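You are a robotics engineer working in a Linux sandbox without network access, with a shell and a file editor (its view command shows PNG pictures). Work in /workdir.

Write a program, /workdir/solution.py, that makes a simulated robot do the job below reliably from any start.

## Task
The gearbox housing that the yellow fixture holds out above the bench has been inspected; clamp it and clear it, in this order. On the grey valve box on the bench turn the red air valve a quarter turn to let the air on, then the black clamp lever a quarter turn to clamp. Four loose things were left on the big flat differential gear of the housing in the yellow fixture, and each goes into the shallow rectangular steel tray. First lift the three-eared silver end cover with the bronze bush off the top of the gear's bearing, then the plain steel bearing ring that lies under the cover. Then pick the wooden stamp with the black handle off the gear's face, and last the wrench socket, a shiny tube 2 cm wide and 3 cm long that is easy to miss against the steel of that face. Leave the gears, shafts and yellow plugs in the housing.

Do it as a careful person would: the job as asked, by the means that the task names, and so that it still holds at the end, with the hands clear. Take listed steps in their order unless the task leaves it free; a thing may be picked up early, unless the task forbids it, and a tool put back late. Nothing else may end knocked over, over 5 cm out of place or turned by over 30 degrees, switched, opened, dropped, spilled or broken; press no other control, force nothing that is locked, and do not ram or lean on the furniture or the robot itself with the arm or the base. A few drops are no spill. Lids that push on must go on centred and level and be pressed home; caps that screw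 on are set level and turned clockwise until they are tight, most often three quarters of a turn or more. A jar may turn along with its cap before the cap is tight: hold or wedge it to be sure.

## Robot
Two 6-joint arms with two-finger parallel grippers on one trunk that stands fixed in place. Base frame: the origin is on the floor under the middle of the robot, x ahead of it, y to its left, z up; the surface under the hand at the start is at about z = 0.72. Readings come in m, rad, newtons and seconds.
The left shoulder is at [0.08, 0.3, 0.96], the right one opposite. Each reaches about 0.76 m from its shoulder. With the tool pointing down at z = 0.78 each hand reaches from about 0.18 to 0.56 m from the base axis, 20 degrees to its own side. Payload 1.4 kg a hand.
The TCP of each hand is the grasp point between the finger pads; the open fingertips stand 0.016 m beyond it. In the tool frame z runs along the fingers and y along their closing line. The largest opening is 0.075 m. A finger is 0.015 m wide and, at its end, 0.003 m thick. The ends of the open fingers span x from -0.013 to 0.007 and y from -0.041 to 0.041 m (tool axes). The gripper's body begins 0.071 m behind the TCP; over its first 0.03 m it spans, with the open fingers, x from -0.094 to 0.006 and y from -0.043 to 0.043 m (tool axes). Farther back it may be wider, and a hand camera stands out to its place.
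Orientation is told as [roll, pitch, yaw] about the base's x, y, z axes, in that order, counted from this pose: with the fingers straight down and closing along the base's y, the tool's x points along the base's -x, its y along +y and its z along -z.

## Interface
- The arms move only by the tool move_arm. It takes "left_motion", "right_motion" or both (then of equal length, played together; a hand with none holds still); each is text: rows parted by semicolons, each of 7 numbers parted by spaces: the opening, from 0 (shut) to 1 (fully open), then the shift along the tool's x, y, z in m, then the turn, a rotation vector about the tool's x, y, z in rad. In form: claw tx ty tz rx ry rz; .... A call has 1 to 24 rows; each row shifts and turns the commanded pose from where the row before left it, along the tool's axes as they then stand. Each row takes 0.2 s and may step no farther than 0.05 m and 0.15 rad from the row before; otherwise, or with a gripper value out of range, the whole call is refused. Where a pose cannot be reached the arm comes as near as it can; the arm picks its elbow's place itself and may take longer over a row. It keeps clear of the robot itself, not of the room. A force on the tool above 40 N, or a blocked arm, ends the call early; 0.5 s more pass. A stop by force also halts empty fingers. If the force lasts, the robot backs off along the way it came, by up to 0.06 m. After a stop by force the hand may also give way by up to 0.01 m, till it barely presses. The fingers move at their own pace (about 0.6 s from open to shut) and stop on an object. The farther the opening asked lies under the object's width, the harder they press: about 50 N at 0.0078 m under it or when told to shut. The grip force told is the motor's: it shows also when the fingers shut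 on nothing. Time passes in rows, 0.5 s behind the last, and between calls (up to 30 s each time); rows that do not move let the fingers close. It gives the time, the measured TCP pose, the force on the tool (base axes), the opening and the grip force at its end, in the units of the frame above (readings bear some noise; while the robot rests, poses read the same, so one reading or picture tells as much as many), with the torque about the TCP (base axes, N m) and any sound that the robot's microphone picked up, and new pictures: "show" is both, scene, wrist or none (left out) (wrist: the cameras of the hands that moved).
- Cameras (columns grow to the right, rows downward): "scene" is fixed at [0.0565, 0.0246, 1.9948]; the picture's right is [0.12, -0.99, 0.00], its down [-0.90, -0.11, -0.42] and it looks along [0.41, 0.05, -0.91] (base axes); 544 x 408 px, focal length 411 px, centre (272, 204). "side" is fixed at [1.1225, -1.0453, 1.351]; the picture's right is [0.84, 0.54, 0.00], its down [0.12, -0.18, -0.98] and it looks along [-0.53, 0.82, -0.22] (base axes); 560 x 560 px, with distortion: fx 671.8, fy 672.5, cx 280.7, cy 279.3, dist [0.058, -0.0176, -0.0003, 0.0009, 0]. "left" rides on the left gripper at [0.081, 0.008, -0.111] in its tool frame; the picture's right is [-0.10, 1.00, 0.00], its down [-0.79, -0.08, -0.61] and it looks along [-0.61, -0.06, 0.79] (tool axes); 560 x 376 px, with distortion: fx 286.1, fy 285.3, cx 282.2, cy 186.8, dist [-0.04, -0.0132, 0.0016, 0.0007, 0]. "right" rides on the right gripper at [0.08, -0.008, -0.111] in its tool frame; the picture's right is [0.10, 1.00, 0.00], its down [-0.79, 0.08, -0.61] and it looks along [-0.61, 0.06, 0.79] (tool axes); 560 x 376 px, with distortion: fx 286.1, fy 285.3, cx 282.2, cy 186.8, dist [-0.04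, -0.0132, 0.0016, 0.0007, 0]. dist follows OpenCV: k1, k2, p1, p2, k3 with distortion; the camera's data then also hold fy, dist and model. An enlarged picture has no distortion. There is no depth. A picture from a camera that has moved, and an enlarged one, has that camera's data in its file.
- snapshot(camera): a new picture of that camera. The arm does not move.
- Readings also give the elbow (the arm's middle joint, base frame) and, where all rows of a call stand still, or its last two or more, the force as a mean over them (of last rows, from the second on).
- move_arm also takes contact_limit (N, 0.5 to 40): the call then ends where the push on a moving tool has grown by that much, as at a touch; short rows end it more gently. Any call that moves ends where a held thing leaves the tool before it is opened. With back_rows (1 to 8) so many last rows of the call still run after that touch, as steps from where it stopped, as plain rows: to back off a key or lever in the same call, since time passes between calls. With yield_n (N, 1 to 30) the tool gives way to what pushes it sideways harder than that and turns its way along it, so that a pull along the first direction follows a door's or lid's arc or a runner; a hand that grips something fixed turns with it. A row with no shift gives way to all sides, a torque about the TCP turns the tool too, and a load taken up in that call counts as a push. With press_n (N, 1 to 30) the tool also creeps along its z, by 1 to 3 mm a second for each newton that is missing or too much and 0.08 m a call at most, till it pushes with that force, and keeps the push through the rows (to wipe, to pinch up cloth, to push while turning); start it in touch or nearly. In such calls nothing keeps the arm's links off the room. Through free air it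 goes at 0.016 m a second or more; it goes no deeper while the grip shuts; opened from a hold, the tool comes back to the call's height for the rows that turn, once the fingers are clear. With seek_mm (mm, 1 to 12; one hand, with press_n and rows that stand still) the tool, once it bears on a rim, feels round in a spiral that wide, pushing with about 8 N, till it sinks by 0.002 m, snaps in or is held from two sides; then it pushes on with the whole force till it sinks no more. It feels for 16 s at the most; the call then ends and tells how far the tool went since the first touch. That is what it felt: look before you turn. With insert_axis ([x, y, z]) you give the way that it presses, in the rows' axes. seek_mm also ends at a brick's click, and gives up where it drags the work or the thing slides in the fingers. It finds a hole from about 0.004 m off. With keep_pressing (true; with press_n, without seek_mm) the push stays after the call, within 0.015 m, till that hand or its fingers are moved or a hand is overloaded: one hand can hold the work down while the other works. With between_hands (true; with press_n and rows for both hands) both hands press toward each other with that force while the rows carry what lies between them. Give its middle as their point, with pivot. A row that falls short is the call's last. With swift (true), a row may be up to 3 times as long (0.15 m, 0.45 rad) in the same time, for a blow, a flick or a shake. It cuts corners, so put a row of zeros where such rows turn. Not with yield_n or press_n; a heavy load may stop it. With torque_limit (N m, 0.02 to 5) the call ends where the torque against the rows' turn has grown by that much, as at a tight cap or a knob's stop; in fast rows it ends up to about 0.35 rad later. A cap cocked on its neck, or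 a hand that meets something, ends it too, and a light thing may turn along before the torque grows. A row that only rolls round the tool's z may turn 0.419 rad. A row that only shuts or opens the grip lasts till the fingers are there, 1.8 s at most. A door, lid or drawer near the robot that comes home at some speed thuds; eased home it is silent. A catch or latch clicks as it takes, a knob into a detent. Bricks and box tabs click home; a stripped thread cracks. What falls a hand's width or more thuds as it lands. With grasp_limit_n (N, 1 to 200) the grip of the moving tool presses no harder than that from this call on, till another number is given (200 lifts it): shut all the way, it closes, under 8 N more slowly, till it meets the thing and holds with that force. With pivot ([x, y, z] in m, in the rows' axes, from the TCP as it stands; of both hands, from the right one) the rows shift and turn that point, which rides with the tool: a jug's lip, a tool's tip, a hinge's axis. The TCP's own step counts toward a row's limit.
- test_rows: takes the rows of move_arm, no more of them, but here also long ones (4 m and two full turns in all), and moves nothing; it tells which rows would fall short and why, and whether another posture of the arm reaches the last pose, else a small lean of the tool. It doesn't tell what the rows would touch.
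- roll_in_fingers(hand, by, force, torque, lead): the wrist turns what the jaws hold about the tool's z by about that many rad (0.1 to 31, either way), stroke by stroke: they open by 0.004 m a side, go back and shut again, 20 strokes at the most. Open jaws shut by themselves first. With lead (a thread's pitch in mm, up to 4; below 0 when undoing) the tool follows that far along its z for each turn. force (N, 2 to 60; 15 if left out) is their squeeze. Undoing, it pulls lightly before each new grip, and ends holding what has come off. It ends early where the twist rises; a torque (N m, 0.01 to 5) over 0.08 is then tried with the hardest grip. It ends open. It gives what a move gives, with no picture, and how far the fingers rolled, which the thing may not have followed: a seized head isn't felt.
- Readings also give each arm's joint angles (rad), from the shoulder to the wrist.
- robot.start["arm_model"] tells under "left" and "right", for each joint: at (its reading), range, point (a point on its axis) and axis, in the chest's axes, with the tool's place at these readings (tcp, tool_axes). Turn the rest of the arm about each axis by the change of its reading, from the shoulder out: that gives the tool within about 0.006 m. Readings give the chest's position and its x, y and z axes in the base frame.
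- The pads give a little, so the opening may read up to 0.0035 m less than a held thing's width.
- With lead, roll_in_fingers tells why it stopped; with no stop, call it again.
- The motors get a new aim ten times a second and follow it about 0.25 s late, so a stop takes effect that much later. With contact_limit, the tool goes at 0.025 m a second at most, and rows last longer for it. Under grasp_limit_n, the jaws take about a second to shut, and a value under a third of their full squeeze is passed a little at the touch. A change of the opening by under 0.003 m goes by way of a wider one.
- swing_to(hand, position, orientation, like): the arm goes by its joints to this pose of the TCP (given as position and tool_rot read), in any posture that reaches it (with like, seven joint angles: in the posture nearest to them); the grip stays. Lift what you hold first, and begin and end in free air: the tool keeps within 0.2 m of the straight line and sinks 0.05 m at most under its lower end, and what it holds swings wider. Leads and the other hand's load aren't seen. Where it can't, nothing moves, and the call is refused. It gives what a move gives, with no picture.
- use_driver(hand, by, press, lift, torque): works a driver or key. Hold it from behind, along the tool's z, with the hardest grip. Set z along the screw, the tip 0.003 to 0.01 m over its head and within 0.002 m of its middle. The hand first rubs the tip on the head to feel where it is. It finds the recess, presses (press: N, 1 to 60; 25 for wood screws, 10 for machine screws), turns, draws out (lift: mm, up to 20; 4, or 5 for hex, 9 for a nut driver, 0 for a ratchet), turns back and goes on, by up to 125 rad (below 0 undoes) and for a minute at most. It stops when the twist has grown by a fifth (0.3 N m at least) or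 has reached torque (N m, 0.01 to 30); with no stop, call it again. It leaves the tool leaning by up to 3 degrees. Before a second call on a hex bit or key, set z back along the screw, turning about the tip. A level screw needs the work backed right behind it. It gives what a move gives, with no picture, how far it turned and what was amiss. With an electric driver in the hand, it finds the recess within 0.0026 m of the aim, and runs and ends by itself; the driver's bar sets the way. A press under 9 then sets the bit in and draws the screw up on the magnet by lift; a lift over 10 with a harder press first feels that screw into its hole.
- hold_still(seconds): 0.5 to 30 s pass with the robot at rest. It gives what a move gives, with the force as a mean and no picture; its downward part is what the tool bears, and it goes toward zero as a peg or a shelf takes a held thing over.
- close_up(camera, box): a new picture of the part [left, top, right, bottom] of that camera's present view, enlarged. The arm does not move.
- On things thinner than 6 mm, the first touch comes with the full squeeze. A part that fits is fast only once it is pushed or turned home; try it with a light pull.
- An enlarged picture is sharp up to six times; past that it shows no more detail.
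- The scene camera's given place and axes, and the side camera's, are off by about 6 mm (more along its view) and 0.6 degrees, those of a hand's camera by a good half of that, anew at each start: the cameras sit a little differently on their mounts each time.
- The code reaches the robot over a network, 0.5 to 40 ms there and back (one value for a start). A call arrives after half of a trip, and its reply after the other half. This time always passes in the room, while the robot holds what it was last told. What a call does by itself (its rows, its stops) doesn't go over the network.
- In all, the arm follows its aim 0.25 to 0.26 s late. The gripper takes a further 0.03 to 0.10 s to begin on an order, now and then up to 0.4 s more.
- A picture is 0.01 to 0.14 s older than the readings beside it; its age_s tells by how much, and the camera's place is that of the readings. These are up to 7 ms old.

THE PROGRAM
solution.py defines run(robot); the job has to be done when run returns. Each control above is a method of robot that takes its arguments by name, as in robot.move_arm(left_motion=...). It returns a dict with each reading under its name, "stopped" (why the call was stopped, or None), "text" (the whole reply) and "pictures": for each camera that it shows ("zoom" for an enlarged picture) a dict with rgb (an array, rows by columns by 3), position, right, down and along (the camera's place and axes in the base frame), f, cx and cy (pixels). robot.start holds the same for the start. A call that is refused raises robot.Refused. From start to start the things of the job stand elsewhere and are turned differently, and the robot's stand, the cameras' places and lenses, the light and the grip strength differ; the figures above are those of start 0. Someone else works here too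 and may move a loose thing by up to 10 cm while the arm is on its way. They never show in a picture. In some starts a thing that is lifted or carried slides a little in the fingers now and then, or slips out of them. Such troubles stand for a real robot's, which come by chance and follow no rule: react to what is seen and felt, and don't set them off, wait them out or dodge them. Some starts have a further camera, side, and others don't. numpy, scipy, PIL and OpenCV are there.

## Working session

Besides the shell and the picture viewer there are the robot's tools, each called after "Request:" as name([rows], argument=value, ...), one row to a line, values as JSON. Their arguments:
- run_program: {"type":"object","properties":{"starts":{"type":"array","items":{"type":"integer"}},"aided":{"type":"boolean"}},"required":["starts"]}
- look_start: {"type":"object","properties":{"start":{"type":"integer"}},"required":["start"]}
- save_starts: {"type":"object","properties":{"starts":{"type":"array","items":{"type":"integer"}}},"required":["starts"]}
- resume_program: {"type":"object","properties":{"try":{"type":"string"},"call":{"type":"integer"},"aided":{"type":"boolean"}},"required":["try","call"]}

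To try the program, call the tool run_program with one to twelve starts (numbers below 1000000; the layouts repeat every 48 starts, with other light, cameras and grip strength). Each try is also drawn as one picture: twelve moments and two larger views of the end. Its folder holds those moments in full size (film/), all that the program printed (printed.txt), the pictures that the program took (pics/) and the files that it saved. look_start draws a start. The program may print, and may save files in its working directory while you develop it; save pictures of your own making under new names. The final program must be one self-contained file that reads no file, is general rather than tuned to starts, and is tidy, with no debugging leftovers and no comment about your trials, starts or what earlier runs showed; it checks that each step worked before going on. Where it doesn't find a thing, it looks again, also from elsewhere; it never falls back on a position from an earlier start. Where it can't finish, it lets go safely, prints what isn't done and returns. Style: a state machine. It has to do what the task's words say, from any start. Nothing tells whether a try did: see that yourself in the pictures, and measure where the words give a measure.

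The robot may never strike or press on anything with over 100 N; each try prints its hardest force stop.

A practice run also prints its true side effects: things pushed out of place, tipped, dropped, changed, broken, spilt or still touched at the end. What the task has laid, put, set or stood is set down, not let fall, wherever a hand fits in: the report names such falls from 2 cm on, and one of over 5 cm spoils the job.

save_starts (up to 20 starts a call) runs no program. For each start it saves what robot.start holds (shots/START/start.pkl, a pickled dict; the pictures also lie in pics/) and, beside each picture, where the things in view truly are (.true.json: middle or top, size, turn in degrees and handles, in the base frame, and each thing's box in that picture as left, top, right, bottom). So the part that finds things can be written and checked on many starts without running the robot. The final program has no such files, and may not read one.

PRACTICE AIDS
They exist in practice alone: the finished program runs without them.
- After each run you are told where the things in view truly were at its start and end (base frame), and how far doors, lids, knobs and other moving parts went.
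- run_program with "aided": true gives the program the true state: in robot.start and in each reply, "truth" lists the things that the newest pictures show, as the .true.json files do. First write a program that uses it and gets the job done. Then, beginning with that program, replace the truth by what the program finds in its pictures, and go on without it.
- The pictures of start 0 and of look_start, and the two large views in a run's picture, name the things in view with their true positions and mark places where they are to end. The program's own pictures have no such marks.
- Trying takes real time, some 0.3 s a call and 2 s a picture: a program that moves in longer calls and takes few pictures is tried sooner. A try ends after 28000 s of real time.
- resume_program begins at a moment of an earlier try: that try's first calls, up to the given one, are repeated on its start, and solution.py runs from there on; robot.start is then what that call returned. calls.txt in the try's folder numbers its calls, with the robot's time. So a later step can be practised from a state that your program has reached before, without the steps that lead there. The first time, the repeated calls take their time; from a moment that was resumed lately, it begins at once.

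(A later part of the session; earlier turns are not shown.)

Request:
run_program(starts=[2,7,13,19,28,35], aided=true)

```text
start 2: the program ran to its end; ended at 410 s after 206 calls; force stops 0; side effects: none; picture: runs/049_start2/film.png
truly, at the start (base frame, m): red air valve middle [0.63, -0.146, 0.794], turned to 0.0 degrees (shut 0.0, open 90.0); black clamp lever middle [0.646, -0.255, 0.794], turned to 90.0 degrees (shut 0.0, open 90.0); bearing end cover middle [0.68, 0.246, 1.227], turned -90.0 degrees; steel drip tray middle [0.371, -0.115, 0.732], turned 87.0 degrees; bearing outer ring middle [0.677, 0.249, 1.209], turned -90.0 degrees; inspection stamp middle [0.608, 0.208, 1.195], turned -59.0 degrees; socket middle [0.615, 0.29, 1.175], turned -90.0 degrees; taper roller bearing middle [0.61, 0.31, 0.735], turned -90.0 degrees; taper roller bearing middle [0.61, 0.23, 0.735], turned -60.0 degrees; taper roller bearing middle [0.61, 0.15, 0.735], turned -30.0 degrees; blue parts tray middle [0.66, 0.19, 0.729], turned -90.0 degrees; taper roller bearing middle [0.61, 0.07, 0.735], turned 0.0 degrees; differential gear middle [0.677, 0.249, 1.111], turned -39.0 degrees; plugs drawer middle [0.436, -0.07, 0.597], slid to 0.0 (shut 0.0, open 0.36); bolts drawer middle [0.436, -0.57, 0.597], slid to 0.0 (shut 0.0, open 0.36); short-pinion output shaft middle [0.732, 0.135, 1.082], turned -22.0 degrees
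truly, at the end (base frame, m): red air valve middle [0.63, -0.146, 0.794], turned to 0.0 degrees (shut 0.0, open 90.0); black clamp lever middle [0.646, -0.255, 0.794], turned to 90.0 degrees (shut 0.0, open 90.0); bearing end cover middle [0.421, -0.14, 0.734], turned -133.0 degrees; steel drip tray middle [0.373, -0.121, 0.732], turned 89.0 degrees; bearing outer ring middle [0.335, -0.097, 0.732], turned -142.0 degrees; inspection stamp middle [0.601, 0.176, 1.195], turned -18.0 degrees; socket middle [0.407, -0.076, 0.738], turned -126.0 degrees; differential gear middle [0.677, 0.249, 1.111], turned -39.0 degrees; taper roller bearing middle [0.61, 0.31, 0.735], turned -90.0 degrees; taper roller bearing middle [0.61, 0.23, 0.735], turned -60.0 degrees; taper roller bearing middle [0.61, 0.15, 0.735], turned -30.0 degrees; short-pinion output shaft middle [0.732, 0.135, 1.082], turned -22.0 degrees; blue parts tray middle [0.66, 0.19, 0.729], turned -90.0 degrees; taper roller bearing middle [0.61, 0.07, 0.735], turned 0.0 degrees; gearbox housing middle [0.756, 0.218, 1.061], turned -39.0 degrees; wide-gear output shaft middle [0.808, 0.261, 1.079], turned -5.0 degrees
truly, parts that move: red air valve turns from 0 (shut) to 90 (open) degrees: 0 at the start, 0 to 0 on the way, 0 at the end; black clamp lever turns from 0 (shut) to 90 (open) degrees: 90 at the start, 90 to 90 on the way, 90 at the end; plugs drawer slides from 0 (shut) to 360 (open) mm: 0 at the start, 0 to 0 on the way, 0 at the end; bolts drawer slides from 0 (shut) to 360 (open) mm: 0 at the start, 0 to 0 on the way, 0 at the end; gauge power key slides from 0 (shut) to 2 (open) mm: -0 at the start, -0 to -0 on the way, -0 at the end; bronze bush slides from 0 (shut) to 11 (open) mm: 0 at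 the start, 0 to 0 on the way, 0 at the end; yellow clamp jaw slides from -3 (shut) to 40 (open) mm: 0.7 at the start, 0.7 to 0.7 on the way, 0.7 at the end
DROP stamp [ 604.  181. 1269.]
Setback: dropped.
All done.
[410.1] END real 701

start 7: the program ran to its end; ended at 542 s after 281 calls; force stops 0; side effects: stamp on the floor; socket was dropped, not set down; bearing cup was dropped, not set down; stamp was dropped, not set down; picture: runs/049_start7/film.png
truly, at the start (base frame, m): red air valve middle [0.58, -0.046, 0.794], turned to 0.0 degrees (shut 0.0, open 90.0); black clamp lever middle [0.596, -0.155, 0.794], turned to 90.0 degrees (shut 0.0, open 90.0); bearing end cover middle [0.63, 0.346, 1.227], turned -90.0 degrees; steel drip tray middle [0.338, -0.014, 0.732], turned -109.0 degrees; bearing outer ring middle [0.627, 0.349, 1.209], turned -90.0 degrees; inspection stamp middle [0.558, 0.308, 1.195], turned -59.0 degrees; socket middle [0.565, 0.39, 1.175], turned -90.0 degrees; taper roller bearing middle [0.56, 0.33, 0.735], turned -60.0 degrees; taper roller bearing middle [0.56, 0.25, 0.735], turned -30.0 degrees; taper roller bearing middle [0.56, 0.41, 0.735], turned -90.0 degrees; taper roller bearing middle [0.56, 0.17, 0.735], turned 0.0 degrees; gauge power key middle [0.628, -0.53, 0.855], slid to -0.0 (shut 0.0, open 0.002); bolts drawer middle [0.386, -0.47, 0.597], slid to 0.0 (shut 0.0, open 0.36); blue parts tray middle [0.61, 0.29, 0.729], turned -90.0 degrees; gauge plunger middle [0.64, -0.53, 0.801], slid to -0.0 (shut 0.0, open 0.037); gauge lifting lever middle [0.645, -0.574, 0.858], turned to -0.0 degrees (shut 0.0, open 60.0)
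truly, at the end (base frame, m): red air valve middle [0.58, -0.046, 0.794], turned to 0.0 degrees (shut 0.0, open 90.0); black clamp lever middle [0.596, -0.155, 0.794], turned to 90.0 degrees (shut 0.0, open 90.0); bearing end cover middle [0.38, -0.054, 0.734], turned -144.0 degrees; steel drip tray middle [0.339, -0.016, 0.732], turned -108.0 degrees; bearing outer ring middle [0.31, 0.02, 0.732], turned 87.0 degrees; inspection stamp middle [0.098, 0.703, 0.02], turned -14.0 degrees; socket middle [0.423, 0.015, 0.738], turned 144.0 degrees; differential gear middle [0.627, 0.349, 1.111], turned -39.0 degrees; taper roller bearing middle [0.56, 0.33, 0.735], turned -60.0 degrees; taper roller bearing middle [0.56, 0.41, 0.735], turned -90.0 degrees; taper roller bearing middle [0.56, 0.25, 0.735], turned -30.0 degrees; short-pinion output shaft middle [0.682, 0.235, 1.082], turned -22.0 degrees; taper roller bearing middle [0.56, 0.17, 0.735], turned 0.0 degrees; blue parts tray middle [0.61, 0.29, 0.729], turned -90.0 degrees; gauge power key middle [0.628, -0.53, 0.855], slid to -0.0 (shut 0.0, open 0.002); gauge lifting lever middle [0.645, -0.574, 0.858], turned to -0.0 degrees (shut 0.0, open 60.0)
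truly, parts that move: red air valve turns from 0 (shut) to 90 (open) degrees: 0 at the start, 0 to 0 on the way, 0 at the end; black clamp lever turns from 0 (shut) to 90 (open) degrees: 90 at the start, 90 to 90 on the way, 90 at the end; gauge power key slides from 0 (shut) to 2 (open) mm: -0 at the start, -0 to -0 on the way, -0 at the end; bolts drawer slides from 0 (shut) to 360 (open) mm: 0 at the start, 0 to 0 on the way, 0 at the end; gauge plunger slides from 0 (shut) to 37 (open) mm: -0 at the start, -0 to -0 on the way, -0 at the end; gauge lifting lever turns from 0 (shut) to 60 (open) degrees: -0 at the start, -0 to -0 on the way, -0 at the end; plugs drawer slides from 0 (shut) to 360 (open) mm: 0 at the start, 0 to 0 on the way, 0 at the end; bronze bush slides from 0 (shut) to 11 (open) mm: 0 at the start, 0 to 0 on the way, 0 at the end
DROP bearing ring [ 396.  337. 1275.]
Setback: dropped.
DROP stamp [ 512.  287. 1266.]
Setback: dropped.
DROP socket [ 362.  332. 1000.]
Setback: dropped.
Not done: the stamp.
[542.0] END real 817

start 13: the program ran to its end; ended at 245 s after 147 calls; force stops 0; side effects: none; picture: runs/049_start13/film.png
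truly, at the start (base frame, m): red air valve middle [0.58, -0.096, 0.794], turned to 0.0 degrees (shut 0.0, open 90.0); black clamp lever middle [0.596, -0.205, 0.794], turned to 90.0 degrees (shut 0.0, open 90.0); bearing end cover middle [0.63, 0.296, 1.227], turned -90.0 degrees; steel drip tray middle [0.349, 0.079, 0.732], turned 150.0 degrees; bearing outer ring middle [0.627, 0.299, 1.209], turned -90.0 degrees; inspection stamp middle [0.558, 0.258, 1.195], turned -59.0 degrees; socket middle [0.565, 0.34, 1.175], turned -90.0 degrees; taper roller bearing middle [0.56, 0.28, 0.735], turned -60.0 degrees; taper roller bearing middle [0.56, 0.36, 0.735], turned -90.0 degrees; taper roller bearing middle [0.56, 0.2, 0.735], turned -30.0 degrees; taper roller bearing middle [0.56, 0.12, 0.735], turned 0.0 degrees; blue parts tray middle [0.61, 0.24, 0.729], turned -90.0 degrees; bolts drawer middle [0.386, -0.52, 0.597], slid to 0.0 (shut 0.0, open 0.36); gauge power key middle [0.628, -0.58, 0.855], slid to -0.0 (shut 0.0, open 0.002); gauge plunger middle [0.64, -0.58, 0.801], slid to -0.0 (shut 0.0, open 0.037); differential gear middle [0.627, 0.299, 1.111], turned -39.0 degrees
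truly, at the end (base frame, m): red air valve middle [0.58, -0.096, 0.794], turned to 0.0 degrees (shut 0.0, open 90.0); black clamp lever middle [0.596, -0.205, 0.794], turned to 90.0 degrees (shut 0.0, open 90.0); bearing end cover middle [0.584, 0.285, 1.211], turned -85.0 degrees; steel drip tray middle [0.349, 0.079, 0.732], turned 150.0 degrees; bearing outer ring middle [0.629, 0.298, 1.209], turned -91.0 degrees; inspection stamp middle [0.558, 0.258, 1.195], turned -59.0 degrees; socket middle [0.565, 0.34, 1.175], turned -90.0 degrees; bronze bush middle [0.575, 0.283, 1.216], slid to -0.0 (shut 0.0, open 0.011); differential gear middle [0.627, 0.299, 1.111], turned -39.0 degrees; short-pinion output shaft middle [0.682, 0.185, 1.082], turned -22.0 degrees; yellow dust plug middle [0.743, 0.103, 1.151], turned -66.0 degrees; bolts drawer middle [0.386, -0.52, 0.597], slid to 0.0 (shut 0.0, open 0.36); wide-gear output shaft middle [0.758, 0.311, 1.079], turned -5.0 degrees; gearbox housing middle [0.706, 0.268, 1.061], turned -39.0 degrees; gauge lifting lever middle [0.645, -0.624, 0.858], turned to -0.0 degrees (shut 0.0, open 60.0); gauge plunger middle [0.64, -0.58, 0.801], slid to -0.0 (shut 0.0, open 0.037)
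truly, parts that move: red air valve turns from 0 (shut) to 90 (open) degrees: 0 at the start, 0 to 0 on the way, 0 at the end; black clamp lever turns from 0 (shut) to 90 (open) degrees: 90 at the start, 90 to 90 on the way, 90 at the end; bolts drawer slides from 0 (shut) to 360 (open) mm: 0 at the start, 0 to 0 on the way, 0 at the end; gauge power key slides from 0 (shut) to 2 (open) mm: -0 at the start, -0 to -0 on the way, -0 at the end; gauge plunger slides from 0 (shut) to 37 (open) mm: -0 at the start, -0 to -0 on the way, -0 at the end; gauge lifting lever turns from 0 (shut) to 60 (open) degrees: -0 at the start, -0 to -0 on the way, -0 at the end; bronze bush slides from 0 (shut) to 11 (open) mm: 0 at the start, 0 to 0 on the way, -0 at the end; plugs drawer slides from 0 (shut) to 360 (open) mm: 0 at the start, 0 to 0 on the way, 0 at the end
DROP end cover [ 610.  293. 1306.]
Setback: dropped.
Setback: the left hand does not recognise what is before it.
Setback: the left hand does not recognise what is before it.
Setback: the left hand does not recognise what is before it.
Setback: the left hand does not recognise what is before it.
Setback: the left hand does not recognise what is before it.
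Setback: the left hand does not recognise what is before it.
Setback: the left hand does not recognise what is before it.
Setback: the left hand does not recognise what is before it.
Not done: the end cover, the bearing ring, the stamp, the socket.
[245.0] END real 449

start 19: the program ran to its end; ended at 483 s after 274 calls; force stops 0; side effects: none; picture: runs/049_start19/film.png
truly, at the start (base frame, m): red air valve middle [0.343, -0.548, 0.794], turned to 0.0 degrees (shut 0.0, open 90.0); black clamp lever middle [0.276, -0.637, 0.794], turned to 90.0 degrees (shut 0.0, open 90.0); bearing end cover middle [0.655, -0.307, 1.227], turned -135.0 degrees; steel drip tray middle [0.247, -0.301, 0.732], turned -41.0 degrees; bearing outer ring middle [0.654, -0.303, 1.209], turned -135.0 degrees; inspection stamp middle [0.577, -0.282, 1.195], turned -104.0 degrees; socket middle [0.64, -0.23, 1.175], turned -135.0 degrees; gauge plunger middle [0.042, -0.933, 0.801], slid to -0.0 (shut 0.0, open 0.037); plugs drawer middle [0.259, -0.358, 0.597], slid to 0.0 (shut 0.0, open 0.36); taper roller bearing middle [0.481, -0.382, 0.735], turned -45.0 degrees; gauge lifting lever middle [0.015, -0.968, 0.858], turned to -0.0 degrees (shut 0.0, open 60.0); short-pinion output shaft middle [0.59, 0.365, 1.314], turned -95.0 degrees; gearbox housing middle [0.676, 0.366, 1.294], turned -112.0 degrees; input shaft middle [0.656, 0.277, 1.357], turned -61.0 degrees
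truly, at the end (base frame, m): red air valve middle [0.343, -0.548, 0.794], turned to 0.0 degrees (shut 0.0, open 90.0); black clamp lever middle [0.276, -0.637, 0.794], turned to 90.0 degrees (shut 0.0, open 90.0); bearing end cover middle [0.299, -0.283, 0.734], turned -66.0 degrees; steel drip tray middle [0.247, -0.301, 0.732], turned -41.0 degrees; bearing outer ring middle [0.251, -0.359, 0.732], turned -175.0 degrees; inspection stamp middle [0.562, -0.401, 1.16], turned -75.0 degrees; socket middle [0.564, -0.238, 1.174], turned -134.0 degrees; bronze bush middle [0.299, -0.283, 0.745], slid to 0.0 (shut 0.0, open 0.011); taper roller bearing middle [0.481, -0.382, 0.735], turned -45.0 degrees; short-pinion output shaft middle [0.613, -0.422, 1.082], turned -67.0 degrees; taper roller bearing middle [0.537, -0.325, 0.735], turned -75.0 degrees; differential gear middle [0.654, -0.303, 1.111], turned -84.0 degrees; taper roller bearing middle [0.594, -0.269, 0.735], turned -105.0 degrees; gearbox housing middle [0.689, -0.381, 1.061], turned -84.0 degrees; blue parts tray middle [0.601, -0.332, 0.729], turned -135.0 degrees; yellow dust plug middle [0.598, -0.523, 1.151], turned -111.0 degrees
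truly, parts that move: red air valve turns from 0 (shut) to 90 (open) degrees: 0 at the start, 0 to 0 on the way, 0 at the end; black clamp lever turns from 0 (shut) to 90 (open) degrees: 90 at the start, 90 to 90 on the way, 90 at the end; gauge plunger slides from 0 (shut) to 37 (open) mm: -0 at the start, -0 to -0 on the way, -0 at the end; plugs drawer slides from 0 (shut) to 360 (open) mm: 0 at the start, 0 to 0 on the way, 0 at the end; gauge lifting lever turns from 0 (shut) to 60 (open) degrees: -0 at the start, -0 to -0 on the way, -0 at the end; bronze bush slides from 0 (shut) to 11 (open) mm: 0 at the start, 0 to 0 on the way, 0 at the end; yellow clamp jaw slides from -3 (shut) to 40 (open) mm: 0.7 at the start, 0.7 to 0.7 on the way, 0.7 at the end
DROP bearing ring [ 418. -304. 1236.]
Setback: dropped.
DROP stamp [ 577. -355. 1243.]
Setback: dropped.
DROP socket [ 575. -232. 1237.]
Setback: dropped.
Not done: the stamp, the socket.
[482.6] END real 745

start 28: the program ran to its end; ended at 755 s after 414 calls; force stops 0; side effects: socket on the floor; picture: runs/049_start28/film.png
truly, at the start (base frame, m): red air valve middle [0.53, -0.146, 0.794], turned to 0.0 degrees (shut 0.0, open 90.0); black clamp lever middle [0.546, -0.255, 0.794], turned to 90.0 degrees (shut 0.0, open 90.0); bearing end cover middle [0.58, 0.246, 1.227], turned -90.0 degrees; steel drip tray middle [0.343, -0.111, 0.732], turned -4.0 degrees; bearing outer ring middle [0.577, 0.249, 1.209], turned -90.0 degrees; inspection stamp middle [0.508, 0.208, 1.195], turned -59.0 degrees; socket middle [0.515, 0.29, 1.175], turned -90.0 degrees; taper roller bearing middle [0.51, 0.31, 0.735], turned -90.0 degrees; taper roller bearing middle [0.51,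 0.23, 0.735], turned -60.0 degrees; taper roller bearing middle [0.51, 0.15, 0.735], turned -30.0 degrees; blue parts tray middle [0.56, 0.19, 0.729], turned -90.0 degrees; taper roller bearing middle [0.51, 0.07, 0.735], turned 0.0 degrees; differential gear middle [0.577, 0.249, 1.111], turned -39.0 degrees; plugs drawer middle [0.336, -0.07, 0.597], slid to 0.0 (shut 0.0, open 0.36); gauge power key middle [0.578, -0.63, 0.855], slid to -0.0 (shut 0.0, open 0.002); gauge plunger middle [0.59, -0.63, 0.801], slid to -0.0 (shut 0.0, open 0.037)
truly, at the end (base frame, m): red air valve middle [0.53, -0.146, 0.794], turned to 0.0 degrees (shut 0.0, open 90.0); black clamp lever middle [0.546, -0.255, 0.794], turned to 90.0 degrees (shut 0.0, open 90.0); bearing end cover middle [0.362, -0.153, 0.734], turned -142.0 degrees; steel drip tray middle [0.343, -0.111, 0.732], turned -4.0 degrees; bearing outer ring middle [0.5, 0.247, 1.174], turned -150.0 degrees; inspection stamp middle [0.344, -0.069, 0.737], turned -137.0 degrees; socket middle [-0.543, 0.676, 0.014], turned 32.0 degrees; differential gear middle [0.577, 0.249, 1.111], turned -39.0 degrees; short-pinion output shaft middle [0.632, 0.135, 1.082], turned -22.0 degrees; yellow dust plug middle [0.693, 0.053, 1.151], turned -66.0 degrees; gearbox housing middle [0.656, 0.218, 1.061], turned -39.0 degrees; wide-gear output shaft middle [0.708, 0.261, 1.079], turned -5.0 degrees; input shaft middle [0.736, 0.173, 1.125], turned 12.0 degrees; gauge power key middle [0.578, -0.63, 0.855], slid to -0.0 (shut 0.0, open 0.002); gauge lifting lever middle [0.595, -0.674, 0.858], turned to -0.0 degrees (shut 0.0, open 60.0); gauge plunger middle [0.59, -0.63, 0.801], slid to -0.0 (shut 0.0, open 0.037)
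truly, parts that move: red air valve turns from 0 (shut) to 90 (open) degrees: 0 at the start, 0 to 0 on the way, 0 at the end; black clamp lever turns from 0 (shut) to 90 (open) degrees: 90 at the start, 90 to 90 on the way, 90 at the end; plugs drawer slides from 0 (shut) to 360 (open) mm: 0 at the start, 0 to 0 on the way, 0 at the end; gauge power key slides from 0 (shut) to 2 (open) mm: -0 at the start, -0 to -0 on the way, -0 at the end; gauge plunger slides from 0 (shut) to 37 (open) mm: -0 at the start, -0 to -0 on the way, -0 at the end; gauge lifting lever turns from 0 (shut) to 60 (open) degrees: -0 at the start, -0 to -0 on the way, -0 at the end; bronze bush slides from 0 (shut) to 11 (open) mm: 0 at the start, 0 to 0 on the way, -0 at the end; bolts drawer slides from 0 (shut) to 360 (open) mm: 0 at the start, 0 to 0 on the way, 0 at the end
DROP bearing ring [ 562.  237. 1235.]
Setback: dropped.
Setback: the fingers did not get the bearing ring.
Setback: there is no room to take up the bearing ring.
Setback: there is no room to take up the bearing ring.
Setback: the bearing ring is not where it was.
Setback: the fingers did not get the socket.
Setback: the fingers did not get the socket.
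Setback: the fingers did not get the socket.
Setback: the fingers did not get the socket.
Setback: the fingers did not get the socket.
Setback: the fingers did not get the socket.
Setback: the fingers did not get the socket.
Setback: the fingers did not get the socket.
Not done: the bearing ring, the socket.
[755.2] END real 1081

start 35: the program ran to its end; ended at 597 s after 312 calls; force stops 0; side effects: stamp on the floor; socket was dropped, not set down; stamp was dropped, not set down; end cover was dropped, not set down; bearing cup was dropped, not set down; picture: runs/049_start35/film.png
truly, at the start (base frame, m): red air valve middle [0.58, -0.046, 0.794], turned to 0.0 degrees (shut 0.0, open 90.0); black clamp lever middle [0.596, -0.155, 0.794], turned to 90.0 degrees (shut 0.0, open 90.0); bearing end cover middle [0.63, 0.346, 1.227], turned -90.0 degrees; steel drip tray middle [0.406, -0.059, 0.732], turned 4.0 degrees; bearing outer ring middle [0.627, 0.349, 1.209], turned -90.0 degrees; inspection stamp middle [0.558, 0.308, 1.195], turned -59.0 degrees; socket middle [0.565, 0.39, 1.175], turned -90.0 degrees; taper roller bearing middle [0.56, 0.33, 0.735], turned -60.0 degrees; taper roller bearing middle [0.56, 0.25, 0.735], turned -30.0 degrees; taper roller bearing middle [0.56, 0.41, 0.735], turned -90.0 degrees; gauge power key middle [0.628, -0.53, 0.855], slid to -0.0 (shut 0.0, open 0.002); taper roller bearing middle [0.56, 0.17, 0.735], turned 0.0 degrees; bolts drawer middle [0.386, -0.47, 0.597], slid to 0.0 (shut 0.0, open 0.36); gauge plunger middle [0.64, -0.53, 0.801], slid to -0.0 (shut 0.0, open 0.037); blue parts tray middle [0.61, 0.29, 0.729], turned -90.0 degrees; gauge lifting lever middle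 [0.645, -0.574, 0.858], turned to -0.0 degrees (shut 0.0, open 60.0)
truly, at the end (base frame, m): red air valve middle [0.58, -0.046, 0.794], turned to 0.0 degrees (shut 0.0, open 90.0); black clamp lever middle [0.596, -0.155, 0.794], turned to 90.0 degrees (shut 0.0, open 90.0); bearing end cover middle [0.426, -0.096, 0.734], turned -108.0 degrees; steel drip tray middle [0.405, -0.063, 0.732], turned 5.0 degrees; bearing outer ring middle [0.374, -0.02, 0.732], turned -112.0 degrees; inspection stamp middle [-0.469, -0.138, 0.034], turned -118.0 degrees; socket middle [0.35, -0.121, 0.738], turned -64.0 degrees; differential gear middle [0.627, 0.349, 1.111], turned -39.0 degrees; short-pinion output shaft middle [0.682, 0.235, 1.082], turned -22.0 degrees; taper roller bearing middle [0.56, 0.33, 0.735], turned -60.0 degrees; taper roller bearing middle [0.56, 0.25, 0.735], turned -30.0 degrees; taper roller bearing middle [0.56, 0.41, 0.735], turned -90.0 degrees; taper roller bearing middle [0.56, 0.17, 0.735], turned 0.0 degrees; gauge power key middle [0.628, -0.53, 0.855], slid to -0.0 (shut 0.0, open 0.002); blue parts tray middle [0.61, 0.29, 0.729], turned -90.0 degrees; gearbox housing middle [0.706, 0.318, 1.061], turned -39.0 degrees
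truly, parts that move: red air valve turns from 0 (shut) to 90 (open) degrees: 0 at the start, 0 to 0 on the way, 0 at the end; black clamp lever turns from 0 (shut) to 90 (open) degrees: 90 at the start, 90 to 90 on the way, 90 at the end; gauge power key slides from 0 (shut) to 2 (open) mm: -0 at the start, -0 to -0 on the way, -0 at the end; bolts drawer slides from 0 (shut) to 360 (open) mm: 0 at the start, 0 to 0 on the way, 0 at the end; gauge plunger slides from 0 (shut) to 37 (open) mm: -0 at the start, -0 to -0 on the way, -0 at the end; gauge lifting lever turns from 0 (shut) to 60 (open) degrees: -0 at the start, -0 to -0 on the way, -0 at the end; bronze bush slides from 0 (shut) to 11 (open) mm: 0 at the start, 0 to 0 on the way, 0 at the end; plugs drawer slides from 0 (shut) to 360 (open) mm: 0 at the start, 0 to 0 on the way, 0 at the end
DROP end cover [ 381.  324. 1203.]
Setback: dropped.
DROP bearing ring [ 385.  326. 1189.]
Setback: dropped.
DROP stamp [ 369.  324. 1039.]
Setback: dropped.
DROP socket [ 408.  341. 1254.]
Setback: dropped.
Not done: the stamp.
[596.9] END real 892
```

```bash
cd /workdir; for d in runs/0*_start*; do if [ -f $d/log.txt ] && ! grep -q DROP $d/log.txt; then grep -H -B3 -A0 "STOP.*\(left\|slip\|lost\|held\)" $d/log.txt | cut -c1-220 | tail -4; fi; done | head -120
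```

```text
runs/020_start0/log.txt-[175.2]   move [ 632.5  261.7 1242.3] dip 12 miss [-4.6 -0.7 12. ] lag [-4.  -0.5 16.5] w 67.3 elbow 0.511
runs/020_start0/log.txt-[176.4]   move [ 632.5  261.7 1242.3] dip 12 miss [ 1.5  0.1 -2.9] lag [-2.6 -0.4 13.6] w 67.3 elbow 0.471
runs/020_start0/log.txt-[178.7]   heard heard: thud, thud
runs/020_start0/log.txt:[178.7]   STOP stopped in row 9 (left hand): the held thing left the tool; the commanded pose is now the measured one
runs/032_start4/log.txt-[313.8]   move [ 667.1  287.6 1248.2] dip 4 miss [ 3.   0.3 -6.9] lag [ 2.8  2.5 -4.5] w 45.0 elbow 0.564
runs/032_start4/log.txt-[315.0]   aim [ 667.1  287.6 1248.2] from [ 3.   0.3 -6.9] to [3.2 0.4 0.1] dip 4.4 F [-8.8 -0.2 -5.6]
runs/032_start4/log.txt-[316.1]   move [ 675.   288.7 1245. ] dip 4 miss [-2.7  1.1 10.8] lag [-0.4  3.   7.8] w 45.0 elbow 0.312
runs/032_start4/log.txt:[317.6]   STOP stopped in row 2 (left hand): the arm was blocked; the commanded pose is now the measured one
runs/032_start8/log.txt-[118.6]   jaws 0.0 0.0288 F [-0.5  1.   1.1]
runs/032_start8/log.txt-[118.6] STATE lift end cover real 301
runs/032_start8/log.txt-[124.3]   aim [ 573.4  245.7 1258.1] from [ 0.  0. 10.] to [-12.3   2.1   8.1] dip 18.8 F [-4.3  0.  -7.5]
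runs/032_start8/log.txt:[126.7]   STOP stopped in row 2 (left hand): the arm was blocked; the commanded pose is now the measured one
runs/034_start4/log.txt-[227.2]   move [ 665.7  297.7 1229.8] dip 8 miss [-3.3  0.4 12.7] lag [-0.6 -0.8 12.7] w 65.7 elbow 0.506
runs/034_start4/log.txt-[228.4]   move [ 665.7  297.7 1229.8] dip 8 miss [0.5 1.7 3.9] lag [-0.1  0.9 17.5] w 65.7 elbow 0.546
runs/034_start4/log.txt-[231.8]   heard heard: thud, thud
runs/034_start4/log.txt:[231.8]   STOP stopped in row 9 (left hand): the held thing left the tool; the commanded pose is now the measured one
runs/038_start107/log.txt-[119.5]   move [ 615.6  295.9 1269.4] dip 14 miss [-1.7 -0.1 20.1] lag [-0.9  0.8 16. ] w 28.7 elbow 0.496
runs/038_start107/log.txt-[120.9]   move [ 615.6  295.9 1269.4] dip 14 miss [-2.2  0.2  7.4] lag [-3.  1. 24.] w 28.7 elbow 0.463
runs/038_start107/log.txt-[124.0]   heard heard: thud
runs/038_start107/log.txt:[124.0]   STOP stopped in row 13 (left hand): the held thing left the tool; the commanded pose is now the measured one
runs/038_start61/log.txt-[231.0]   move [357.1 120.9 801.3] dip 40 miss [-0.1  0.   0.7] lag [ 2.5 -2.2  3.1] w 68.0 elbow 2.78
runs/038_start61/log.txt-[232.2]   move [357.1 120.9 786.8] dip 40 miss [ 0.9 -0.8  0.5] lag [ 3.3 -3.   3.6] w 68.0 elbow 2.784
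runs/038_start61/log.txt-[233.8]   move [357.1 120.9 758.8] dip 40 miss [ 2.1 -0.1  0.5] lag [ 5.4 -3.   4.2] w 68.0 elbow 2.786
runs/038_start61/log.txt:[235.4]   STOP stopped in row 4 (left hand): the held thing left the tool; the commanded pose is now the measured one
runs/039_start28/log.txt-[ 39.3]   move [ 581.3  242.9 1270.3] dip 17 miss [ 2.4 -0.2 18.4] lag [ 2.   0.4 12. ] w 28.6 elbow 0.524
runs/039_start28/log.txt-[ 40.6]   move [ 581.3  242.9 1270.3] dip 17 miss [-1.9  0.3  9.7] lag [ 0.2  0.7 21.7] w 28.6 elbow 0.508
runs/039_start28/log.txt-[ 43.1]   heard heard: thud
runs/039_start28/log.txt:[ 43.1]   STOP stopped in row 10 (left hand): the held thing left the tool; the commanded pose is now the measured one
runs/039_start5/log.txt-[ 86.9] STATE lift bearing ring real 124
runs/039_start5/log.txt-[ 88.3]   move [ 625.6  255.4 1228.5] dip 9 miss [-0.6  1.2 11.1] lag [-0.7  0.5  8.2] w 68.1 elbow 0.469
runs/039_start5/log.txt-[ 89.5]   move [ 625.6  255.4 1228.5] dip 9 miss [-1.9 -0.7  4.9] lag [-2.7 -0.2 13.9] w 68.1 elbow 0.487
runs/039_start5/log.txt:[ 91.5]   STOP stopped in row 8 (left hand): the held thing left the tool; the commanded pose is now the measured one
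runs/040_start8/log.txt-[153.3]   register tray 25 e 0.71 off [ 27.5  29.5 -33.6] [ 1.2  9.8 -2. ] change [ 6.8 -3.1 -0.2] [ 1.7  2.8 -0.5] q [-1.9  0.6 -0.4  9.7 -2.4  0.4] [30.1 -4.1 -4.1]
runs/040_start8/log.txt:[157.1]   STOP stopped in row 6 (left hand): the arm was blocked; the commanded pose is now the measured one
runs/040_start8/log.txt-[157.1]   move [ 338.4 -222.5  817.3] dip 40 miss [ 3.1 -3.5  7.7] lag [0. 0. 0.] w 28.9 elbow 1.59
runs/040_start8/log.txt:[158.8]   STOP stopped in row 3 (left hand): the arm was blocked; the commanded pose is now the measured one
runs/043_start52/log.txt-[124.8]   seek steel drip tray [23] at [ 438.3 -120.4  720. ] yaw -46 moved [-3.3  2.   0. ] e 0.68 t 0.00
runs/043_start52/log.txt-[124.8] STATE lay_down end cover real 162
runs/043_start52/log.txt-[131.2]   heard heard: thud
runs/043_start52/log.txt:[131.2]   STOP stopped in row 24 (left hand): the held thing left the tool; the commanded pose is now the measured one
runs/046_start26/log.txt-[192.7]   seek steel drip tray [37] at [ 356.1 -107.6  720. ] yaw 58 moved [-0.6  0.4  0. ] e 0.69 t 0.00
runs/046_start26/log.txt-[192.7] STATE lay_down bearing ring real 422
runs/046_start26/log.txt-[199.5]   heard heard: thud, thud, thud
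runs/046_start26/log.txt:[199.5]   STOP stopped in row 24 (left hand): the held thing left the tool; the commanded pose is now the measured one
runs/046_start27/log.txt-[233.4]   move [ 341.3 -160.7  801.3] dip 40 miss [0.5 0.5 0. ] lag [ 2.5 -2.4 -0.3] w 67.4 elbow 1.827
runs/046_start27/log.txt-[234.7]   move [ 341.3 -160.7  784.3] dip 40 miss [-0.2 -0.4  0.2] lag [ 2.2 -2.7 -0. ] w 67.4 elbow 1.833
runs/046_start27/log.txt-[236.2]   move [ 341.3 -160.7  756.3] dip 40 miss [ 1.3 -1.2  1.7] lag [ 3.4 -3.8  1.8] w 67.4 elbow 1.836
runs/046_start27/log.txt:[237.8]   STOP stopped in row 4 (left hand): the held thing left the tool; the commanded pose is now the measured one
runs/046_start29/log.txt-[233.2]   move [356.2  -3.  801.8] dip 44 miss [ 1.5 -1.2  1.9] lag [ 3.4 -4.1  2.3] w 68.0 elbow 2.32
runs/046_start29/log.txt-[234.3]   move [356.2  -3.  788. ] dip 44 miss [ 0.3 -1.2  1. ] lag [ 3.6 -5.3  3.4] w 68.0 elbow 2.32
runs/046_start29/log.txt-[235.9]   move [356.2  -3.  760. ] dip 44 miss [-0.2  0.9 -0.8] lag [ 3.4 -4.3  2.5] w 68.0 elbow 2.321
runs/046_start29/log.txt:[237.6]   STOP stopped in row 5 (left hand): the held thing left the tool; the commanded pose is now the measured one
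runs/048_start47/log.txt-[253.5]   move [ 304.6 -117.4  801.8] dip 44 miss [ 3.  -1.1  1.7] lag [ 4.3 -7.6  5.8] w 67.9 elbow 2.042
runs/048_start47/log.txt-[254.6]   move [ 304.6 -117.4  788. ] dip 44 miss [-2.2  5.4 -4.2] lag [ 2.2 -2.4  1.4] w 67.9 elbow 2.042
runs/048_start47/log.txt-[256.4]   move [ 304.6 -117.4  760. ] dip 44 miss [ 1.6 -0.7  0.4] lag [ 3.8 -3.   1.9] w 67.9 elbow 2.058
runs/048_start47/log.txt:[258.2]   STOP stopped in row 5 (left hand): the held thing left the tool; the commanded pose is now the measured one
```

```bash
cd /workdir; awk '/DROP/{f=1} f' runs/049_start2/log.txt | cut -c1-190 | head -50
```

```text
[282.7] DROP stamp [ 603.8  180.8 1268.8]
[284.0]   jaws 0.6666666666666667 0.0497 F [ 1.8 -0.7  0. ]
[284.0] STATE recover stamp real 508
[285.6]   jaws 0.0 0.0 F [ 2.5 -0.6  1.5]
[288.9]   move [ 524.1  197.5 1318.2] dip 9 miss [ 0.1 -6.3 25.8] lag [-0.3 -6.1 25.7] w 0.0 elbow 1.127
[288.9] STATE search stamp real 511
[290.6]   move [ 453.2  269.2 1270. ] dip 30 miss [ 3.7 -0.9 -6.3] lag [ 4.  -7.1 18.9] w 0.0 elbow 0.89
[290.6]     TRUTH inspection stamp [ 601.  176. 1195.] -18.0 tilt 2 [1.16, 1.229]
[290.6]   seek steel drip tray [] at [ 377.8 -118.8  720. ] yaw 89 moved [ 1.4 -5.9  0. ] e 0.65 t 0.00
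[290.6]   seek steel drip tray [48] at [ 378.2 -118.4  720. ] yaw 89 moved [0.4 0.4 0. ] e 0.76 t 0.00
[290.6]   changes 49 2
[290.6]   recognise inspection stamp 50 spot [346.  -49.8 720. ] foot [326.8 -50.4 718.3] tilt 5 e 0.35
[290.6]   recognise inspection stamp 51 spot [446.5 -50.1 720. ] foot [467.6 -70.7 720. ] tilt 20 e 0.41
[302.8]   move [ 387.8   86.7 1270. ] dip 30 miss [ 0.  -1.4  0.8] lag [ 4.3 -8.7 19.3] w 0.0 elbow 0.913
[302.8]   seek steel drip tray [] at [ 377.8 -118.3  720. ] yaw 89 moved [-0.4  0.1  0. ] e 0.67 t 0.00
[302.8]   seek steel drip tray [52] at [ 378.2 -118.4  720. ] yaw 88 moved [ 0.4 -0.1  0. ] e 0.75 t 0.00
[302.8]   changes 53 2
[302.8]   recognise inspection stamp 54 spot [346.  -49.8 720. ] foot [375.5 -69.4 720.3] tilt 88 e 0.36
[302.8]   recognise inspection stamp 55 spot [443.9 -50.1 720. ] foot [467.6 -70.4 720.3] tilt 19 e 0.38
[315.8]   move [ 268.8  -23.4 1270. ] dip 30 miss [-3.   0.2 -2.4] lag [ 1.5 -8.9 16.6] w 0.0 elbow 0.88
[315.8]   seek steel drip tray [] at [ 378.  -118.5  720. ] yaw 88 moved [-0.3 -0.   0. ] e 0.67 t 0.00
[315.8]   seek steel drip tray [56] at [ 378.2 -118.4  720. ] yaw 88 moved [0.2 0.  0. ] e 0.76 t 0.00
[315.8]   changes 57 2
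[315.8]   recognise inspection stamp 58 spot [346.  -49.8 720. ] foot [375.6 -69.3 720.1] tilt 89 e 0.38
[315.8]   recognise inspection stamp 59 spot [443.9 -50.1 720. ] foot [467.2 -70.6 720.1] tilt 20 e 0.37
[315.8]   recognise inspection stamp 60 spot [ 682.4  250.2 1161. ] foot [ 671.2  200.  1160.2] tilt 3 e 0.34
[315.8] STATE view_gear socket real 588
[335.8]   move [ 453.2  269.2 1270. ] dip 30 miss [2.7 5.2 1.3] lag [ 4.5 -3.6 17.7] w 42.4 elbow 0.888
[335.8]   odd_spot [ 617.4  286.2 1161. ] 2.48
[335.8]   register gear 61 e 0.43 off [  6.1   1.5 -10.2] [-0.3  3.6  1.8] change [-0.8 -1.1  1.1] [0.7 0.1 1. ] q [ 0.   0.6  0.2  2.8  0.4 -1.9] [ 9.4 -1.1  4.4]
[338.9]   move [ 514.6  288.8 1272.6] dip 20 miss [ 3.7 -1.4  2.3] lag [ 8.1 -5.1 20.2] w 42.4 elbow 0.995
[338.9]   register gear 62 e 0.48 off [ 12.1   0.4 -14. ] [-0.5  3.6  2.1] change [ 4.8 -0.8 -2. ] [-0.2 -0.   0.2] q [ 0.2  0.8  0.6  2.2  0.7 -2. ] [11.4 -1.8  4.4]
[338.9] STATE choose_grip socket real 599
[338.9]   plan_grip socket slide 0 [ 615.8  287.1 1183.6] heading -28 dip 20 merit 24.7 room 5.0 gap 13.3 q [-0.14, 0.41, 0.94, 0.58, 0.97, -0.21]
[338.9] STATE approach socket real 617
[354.9]   move [ 545.5  325.2 1272.6] dip 20 miss [-4. -1.  4.] lag [ 5.5 -6.  20.7] w 42.4 elbow 0.862
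[356.8]   move [ 567.4  313.3 1205.6] dip 20 miss [ 0.8 -2.5 -6.2] lag [ 6.6 -8.4 14.5] w 42.4 elbow 1.03
[356.8]   register gear 63 e 0.41 off [  8.8  -1.9 -13.3] [ 0.5  2.6 -0.4] change [-3.2 -1.7  0.2] [ 0.2 -0.2 -0.3] q [-0.1  0.6  0.8  2.   0.2 -1.8] [ 9.4 -4.   3.6]
[356.8]   seek socket [64] at [ 618.8  286.5 1161. ] yaw 0 moved [1.4 0.3 0. ] e 0.15 t 0.00
[361.8]   move [ 585.9  303.3 1203.2] dip 20 miss [1.1 1.2 5.6] lag [ 7.4 -7.3 20.3] w 42.4 elbow 0.965
[361.8]   register gear 65 e 0.44 off [  7.4  -2.3 -12.4] [0.4 2.3 0.1] change [-1.  -0.4  1.3] [-0.1 -0.4  0.4] q [-0.2  0.5  0.9  1.6  0.1 -1.9] [ 8.  -5.1  3.1]
[361.8]   seek socket [66] at [ 615.1  287.6 1161. ] yaw 0 moved [-2.3  1.4  0. ] e 0.16 t 0.00
[361.8]   plan_grip socket slide 0 [ 615.8  287.1 1183.6] heading -28 dip 20 merit 24.7 room 5.0 gap 13.3 q [-0.14, 0.44, 0.9, 0.61, 0.98, -0.21]
[361.8] STATE close_in socket real 638
[366.0]   move [ 602.4  294.3 1193.4] dip 19 miss [-0.6 -0.  -4.5] lag [ 6.9 -7.2 15.8] w 42.4 elbow 0.941
[367.9]   aim [ 602.4  294.3 1193.4] from [-0.6 -0.  -4.5] to [-1.5  0.1  2.4] dip 19.3 F [2.6 1.  2.4]
[369.2]   move [ 618.2  285.8 1188.4] dip 19 miss [ 1.8 -1.5 -4.1] lag [ 6.6 -9.  17.2] w 42.4 elbow 0.887
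[370.2]   aim [ 615.8  287.1 1183.6] from [-0.7 -0.1 -8.9] to [ 1.5 -1.1 -2.7] dip 20.0 F [-2.4  0.6 -1.4]
[371.5]   jaws 0.0 0.0201 F [-1.5  0.7  0.8]
[371.5] STATE lift socket real 644
```

```bash
cd /workdir; awk '/DROP/{f=1} f' runs/049_start13/log.txt | cut -c1-170 | head -44; echo; awk '/DROP stamp/{f=1} f' runs/049_start19/log.txt | grep -v "  move\|seek steel" | cut -c1-170 | head -70
```

```text
[ 72.6] DROP end cover [ 609.8  293.2 1306.3]
[ 73.9]   jaws 0.6 0.045 F [ 3.  -0.6  1.1]
[ 73.9] STATE recover end cover real 122
[ 75.2]   jaws 0.0 0.0002 F [3.4 0.  4.1]
[ 78.3]   move [ 530.5  293.9 1365.3] dip 5 miss [-4.9 -0.5  4.1] lag [-5.  -0.5  4. ] w 0.2 elbow 0.761
[ 78.3] STATE search end cover real 124
[ 80.1]   move [ 413.7  294.2 1270. ] dip 30 miss [ 2.9 -0.1 -4.7] lag [-1.8 -0.6 -0.8] w 0.2 elbow 1.012
[ 80.1]     TRUTH bearing end cover [ 584.  285. 1211.] -85.0 tilt 60 [1.158, 1.263]
[ 80.1]     TRUTH bearing outer ring [ 629.  298. 1209.] -91.0 tilt 0 [1.201, 1.217]
[ 80.1]   seek steel drip tray [] at [364.8  67.5 720. ] yaw -30 moved [ 0.7 -0.7  0. ] e 0.72 t 0.00
[ 80.1]   seek steel drip tray [16] at [364.2  68.2 720. ] yaw -30 moved [-0.7  0.6  0. ] e 0.69 t 0.00
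[ 80.1]   changes 17 0
[ 83.3]   move [ 366.1  128.1 1270. ] dip 30 miss [ 1.7 -0.5 -0.3] lag [-0.1 -1.  -1.1] w 0.2 elbow 1.005
[ 83.3]   seek steel drip tray [] at [364.9  67.7 720. ] yaw -30 moved [ 0.7 -0.5  0. ] e 0.72 t 0.00
[ 83.3]   seek steel drip tray [18] at [364.2  68.2 720. ] yaw -30 moved [-0.7  0.5  0. ] e 0.70 t 0.00
[ 83.3]   changes 19 0
[ 86.5]   move [ 266.7   23.3 1270. ] dip 30 miss [1.2 0.2 0.9] lag [ 1.  -0.8 -0.2] w 0.2 elbow 1.035
[ 86.5]   seek steel drip tray [] at [365.5  67.8 720. ] yaw -30 moved [ 1.3 -0.4  0. ] e 0.52 t 0.00
[ 86.5]   seek steel drip tray [20] at [364.3  68.3 720. ] yaw -30 moved [-1.2  0.5  0. ] e 0.50 t 0.00
[ 86.5]   changes 21 0
[ 86.5]   recognise bearing end cover 22 spot [ 643.7  290.2 1161. ] foot [ 599.3  277.5 1161.7] tilt 139 e 0.27
[ 86.5] STATE view_gear end cover real 163
[108.1]   move [ 413.7  294.2 1270. ] dip 30 miss [1.9 2.4 2.3] lag [2.8 1.6 2.2] w 45.2 elbow 1.021
[108.1]   seek bearing end cover [23] at [ 638.4  287.6 1217. ] yaw -68 moved [-8.  -0.9  0. ] e 0.17 t 0.01
[108.1]   seek bearing end cover [24] at [ 638.4  287.6 1217. ] yaw -68 moved [-8.  -0.9  0. ] e 0.17 t 0.01
[108.1]   seek inspection stamp [25] at [ 573.5  250.5 1161. ] yaw -60 moved [0.3 0.1 0. ] e 0.46 t 0.72
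[108.1]   register gear 26 e 0.27 off [ 19.1 -10.3 -13.6] [1.3 5.3 0.6] change [-2.  -2.5 -0.3] [ 0.6  0.1 -0.4] q [-0.3  1.2  0.1  4.  -1.5 -0.9] [23.1 -8.1  7. ]
[108.1]   seek bearing end cover [27] at [ 658.8  289.7 1217. ] yaw -65 moved [12.4  1.3  0. ] e 0.01 t 0.01
[108.1]   seek bearing end cover [28] at [ 658.8  289.7 1217. ] yaw -65 moved [12.4  1.3  0. ] e 0.01 t 0.01
[108.1] STATE search end cover real 181
[108.1]   seek steel drip tray [] at [364.9  67.6 720. ] yaw -30 moved [ 0.6 -0.8  0. ] e 0.70 t 0.00
[108.1]   seek steel drip tray [29] at [364.2  68.2 720. ] yaw -30 moved [-0.7  0.7  0. ] e 0.70 t 0.00
[108.1]   changes 30 0
[116.1]   move [ 366.1  128.1 1270. ] dip 30 miss [-0.5 -5.  -1.5] lag [ 2.5 -3.5  0.4] w 45.2 elbow 1.038
[116.1]   seek steel drip tray [] at [364.9  67.5 720. ] yaw -30 moved [ 0.7 -0.7  0. ] e 0.70 t 0.00
[116.1]   seek steel drip tray [31] at [364.1  68.2 720. ] yaw -30 moved [-0.8  0.7  0. ] e 0.69 t 0.00
[116.1]   changes 32 0
[119.0]   move [ 266.7   23.3 1270. ] dip 30 miss [-2.8  3.7  0.1] lag [-0.3  0.1  0.5] w 45.2 elbow 1.016
[119.0]   seek steel drip tray [] at [365.1  67.5 720. ] yaw -31 moved [ 0.9 -0.7  0. ] e 0.47 t 0.00
[119.0]   seek steel drip tray [33] at [364.3  68.3 720. ] yaw -30 moved [-0.8  0.8  0. ] e 0.44 t 0.00
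[119.0]   changes 34 0
[119.0]   recognise bearing end cover 35 spot [ 643.7  290.2 1161. ] foot [ 600.1  278.4 1162. ] tilt 139 e 0.27
[119.0] STATE view_bench bearing ring real 251
[140.2]   move [ 413.7  294.2 1270. ] dip 30 miss [3.1 1.1 3.3] lag [2.6 1.3 3.9] w 45.2 elbow 1.042

[339.4] DROP stamp [ 576.6 -354.9 1242.6]
[340.8]   jaws 0.6666666666666667 0.0496 F [ 3.4 -0.4  2.5]
[340.8] STATE recover stamp real 550
[342.1]   jaws 0.0 0.0002 F [1.  0.3 0. ]
[345.2] STATE search stamp real 553
[346.5]     TRUTH inspection stamp [ 562. -401. 1160.] -75.0 tilt 47 [1.117, 1.204]
[346.5]   changes 57 0
[349.5]   changes 59 0
[352.4]   changes 61 0
[352.4]   recognise inspection stamp 62 spot [ 658.  -294.7 1161. ] foot [ 563.8 -326.3 1159.9] tilt 2 e 0.40
[352.4] STATE view_gear stamp real 575
[362.4]   seek inspection stamp [63] at [ 602.9 -342.  1161. ] yaw 147 moved [7.2 6.8 0. ] e 0.14 t 0.02
[362.4]   seek inspection stamp [64] at [ 676.8 -203.  1161. ] yaw -12 moved [18.8 91.8  0. ] e 0.24 t 0.01
[362.4]   seek inspection stamp [65] at [ 676.7 -202.9 1161. ] yaw -13 moved [-0.1  0.1  0. ] e 0.23 t 0.01
[362.4]   seek inspection stamp [66] at [ 676.8 -203.  1161. ] yaw -12 moved [18.8 91.8  0. ] e 0.24 t 0.01
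[362.4]   odd_spot [ 650.  -222.7 1161. ] 2.17
[362.4]   register gear 67 e 0.35 off [  5.1   9.3 -11.8] [0.1 3.6 3.7] change [ 0.6  2.1 -0.7] [-1.   0.   0.1] q [0.1 0.9 0.4 2.3 0.5 3.4] [6.2 7.4 3.6]
[362.4]   seek inspection stamp [68] at [ 592.  -346.1 1161. ] yaw 132 moved [-3.8  2.7  0. ] e 0.15 t 0.02
[362.4]   seek inspection stamp [69] at [ 732.1 -240.4 1161. ] yaw -97 moved [74.1 54.3  0. ] e 0.13 t 0.00
[362.4]   seek inspection stamp [70] at [ 737.1 -233.4 1161. ] yaw -95 moved [5.1 7.1 0. ] e 0.14 t 0.00
[362.4]   seek inspection stamp [71] at [ 732.1 -240.4 1161. ] yaw -97 moved [74.1 54.3  0. ] e 0.13 t 0.00
[362.4] STATE search stamp real 590
[362.4]   changes 73 0
[372.4]   changes 75 0
[375.4]   changes 77 0
[375.4]   recognise inspection stamp 78 spot [ 658.  -294.7 1161. ] foot [ 567.  -264.4 1160.5] tilt 1 e 0.37
[375.4] STATE view_bench socket real 616
[390.5] STATE meet_tray socket real 626
[397.2]   register tray 79 e 0.66 off [-2.2  2.8  3.6] [-1.2  4.3  2.2] change [ 0.5 -0.2  1.7] [-0.5  0.1  0. ] q [-0.4  0.2 -1.1  5.2 -1.   1.7] [14.   1.8  1.7]
[397.2] STATE view_gear socket real 634
[402.6]   odd_spot [ 650.  -221.7 1161. ] 2.17
[402.6]   register gear 80 e 0.41 off [  6.2   8.1 -12.1] [-0.   3.6  3.2] change [ 1.1 -1.2 -0.3] [-0.1  0.1 -0.4] q [0.2 0.9 0.6 2.1 0.6 3. ] [6.4 6.  4.1]
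[406.3]   register gear 81 e 0.29 off [  9.    7.7 -16.1] [0.5 3.4 3.7] change [ 1.  -1.  -0.2] [ 0.3 -0.2  0.4] q [0.1 0.9 0.6 1.8 0.7 3.4] [6.8 5.8 3. ]
[406.3] STATE choose_grip socket real 646
[406.3]   plan_grip socket slide 0 [ 648.2 -222.  1183.6] heading 9 dip 20 merit 23.3 room 2.3 gap 11.8 q [0.11, 0.5, 0.81, 0.55, 1.51, -0.08]
[406.3] STATE approach socket real 663
[422.9]   register gear 82 e 0.41 off [  6.5   9.1 -15.5] [0.6 3.5 3.4] change [0.1 1.5 1.4] [ 0.1  0.  -0.2] q [0.3 0.9 0.4 2.1 1.  3.3] [7.5 6.9 3.6]
[422.9]   seek socket [83] at [ 647.  -223.3 1161. ] yaw 0 moved [-3.  -1.6  0. ] e 0.32 t 0.00
[427.4]   register gear 84 e 0.41 off [  7.6   6.  -14.9] [1.1 3.8 3.6] change [ 0.8 -3.2  0.8] [0.5 0.3 0.3] q [0.1 0.7 0.6 2.4 1.3 3.5] [9.4 6.9 5. ]
[427.4]   seek socket [85] at [ 646.8 -221.5 1161. ] yaw 0 moved [-3.2  0.2  0. ] e 0.40 t 0.00
[427.4]   plan_grip socket slide 0 [ 648.6 -222.  1184. ] heading 9 dip 22 merit 23.3 room 2.3 gap 13.3 q [0.11, 0.54, 0.74, 0.62, 1.5, -0.08]
[427.4] STATE close_in socket real 683
[432.6]   aim [ 633.7 -224.4 1193.7] from [1.  2.8 2. ] to [-0.6 -0.4  0.3] dip 20.9 F [-6.3 -1.2 -4.5]
[434.9]   aim [ 648.6 -222.  1184. ] from [-3.5 -1.9 -8.8] to [ 0.8 -0.7 -1.2] dip 22.0 F [0.1 0.  0.1]
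[436.2]   jaws 0.0 0.0223 F [-1.8 -0.8 -0.5]
[439.3] DROP socket [ 574.7 -232.2 1237. ]
[440.6]   jaws 0.56 0.0418 F [-1.5  0.8 -3.6]
[440.6] STATE recover socket real 694
[441.9]   jaws 0.0 0.0001 F [1.9 0.5 3. ]
[445.0] STATE search socket real 697
[446.6]     TRUTH socket [ 564. -238. 1174.] -134.0 tilt 0 [1.16, 1.188]
[446.6]   changes 87 0
[449.8]   changes 89 0
[452.7]   changes 91 0
[452.7] STATE view_gear socket real 711
[456.6]   odd_spot [ 603.  -273.7 1161. ] 0.84
[456.6]   register gear 92 e 0.35 off [  7.3   8.3 -11.1] [0.1 4.  3. ] change [ 0.1  2.1 -0.2] [-0.9  0.2 -0.8] q [0.1 0.8 0.7 2.5 0.5 2.6] [9.1 7.1 6.2]
[456.6]   odd_spot [ 568.  -283.7 1161. ] 0.23
[456.6] STATE search socket real 717
[456.6]   changes 94 0
[462.0]   changes 96 0
[464.9]   changes 98 0
[464.9] STATE view_bench  real 730
[472.6] STATE meet_tray  real 738
[479.1]   register tray 99 e 0.65 off [-1.3  2.4  4.2] [-1.4  4.6  2.1] change [ 0.9 -0.5  0.6] [-0.2  0.3 -0.1] q [-0.5  0.3 -1.2  5.6 -1.2  1.6] [16.1  1.1  2.4]
[479.1] STATE withdraw  real 743
[482.6] END real 745
```

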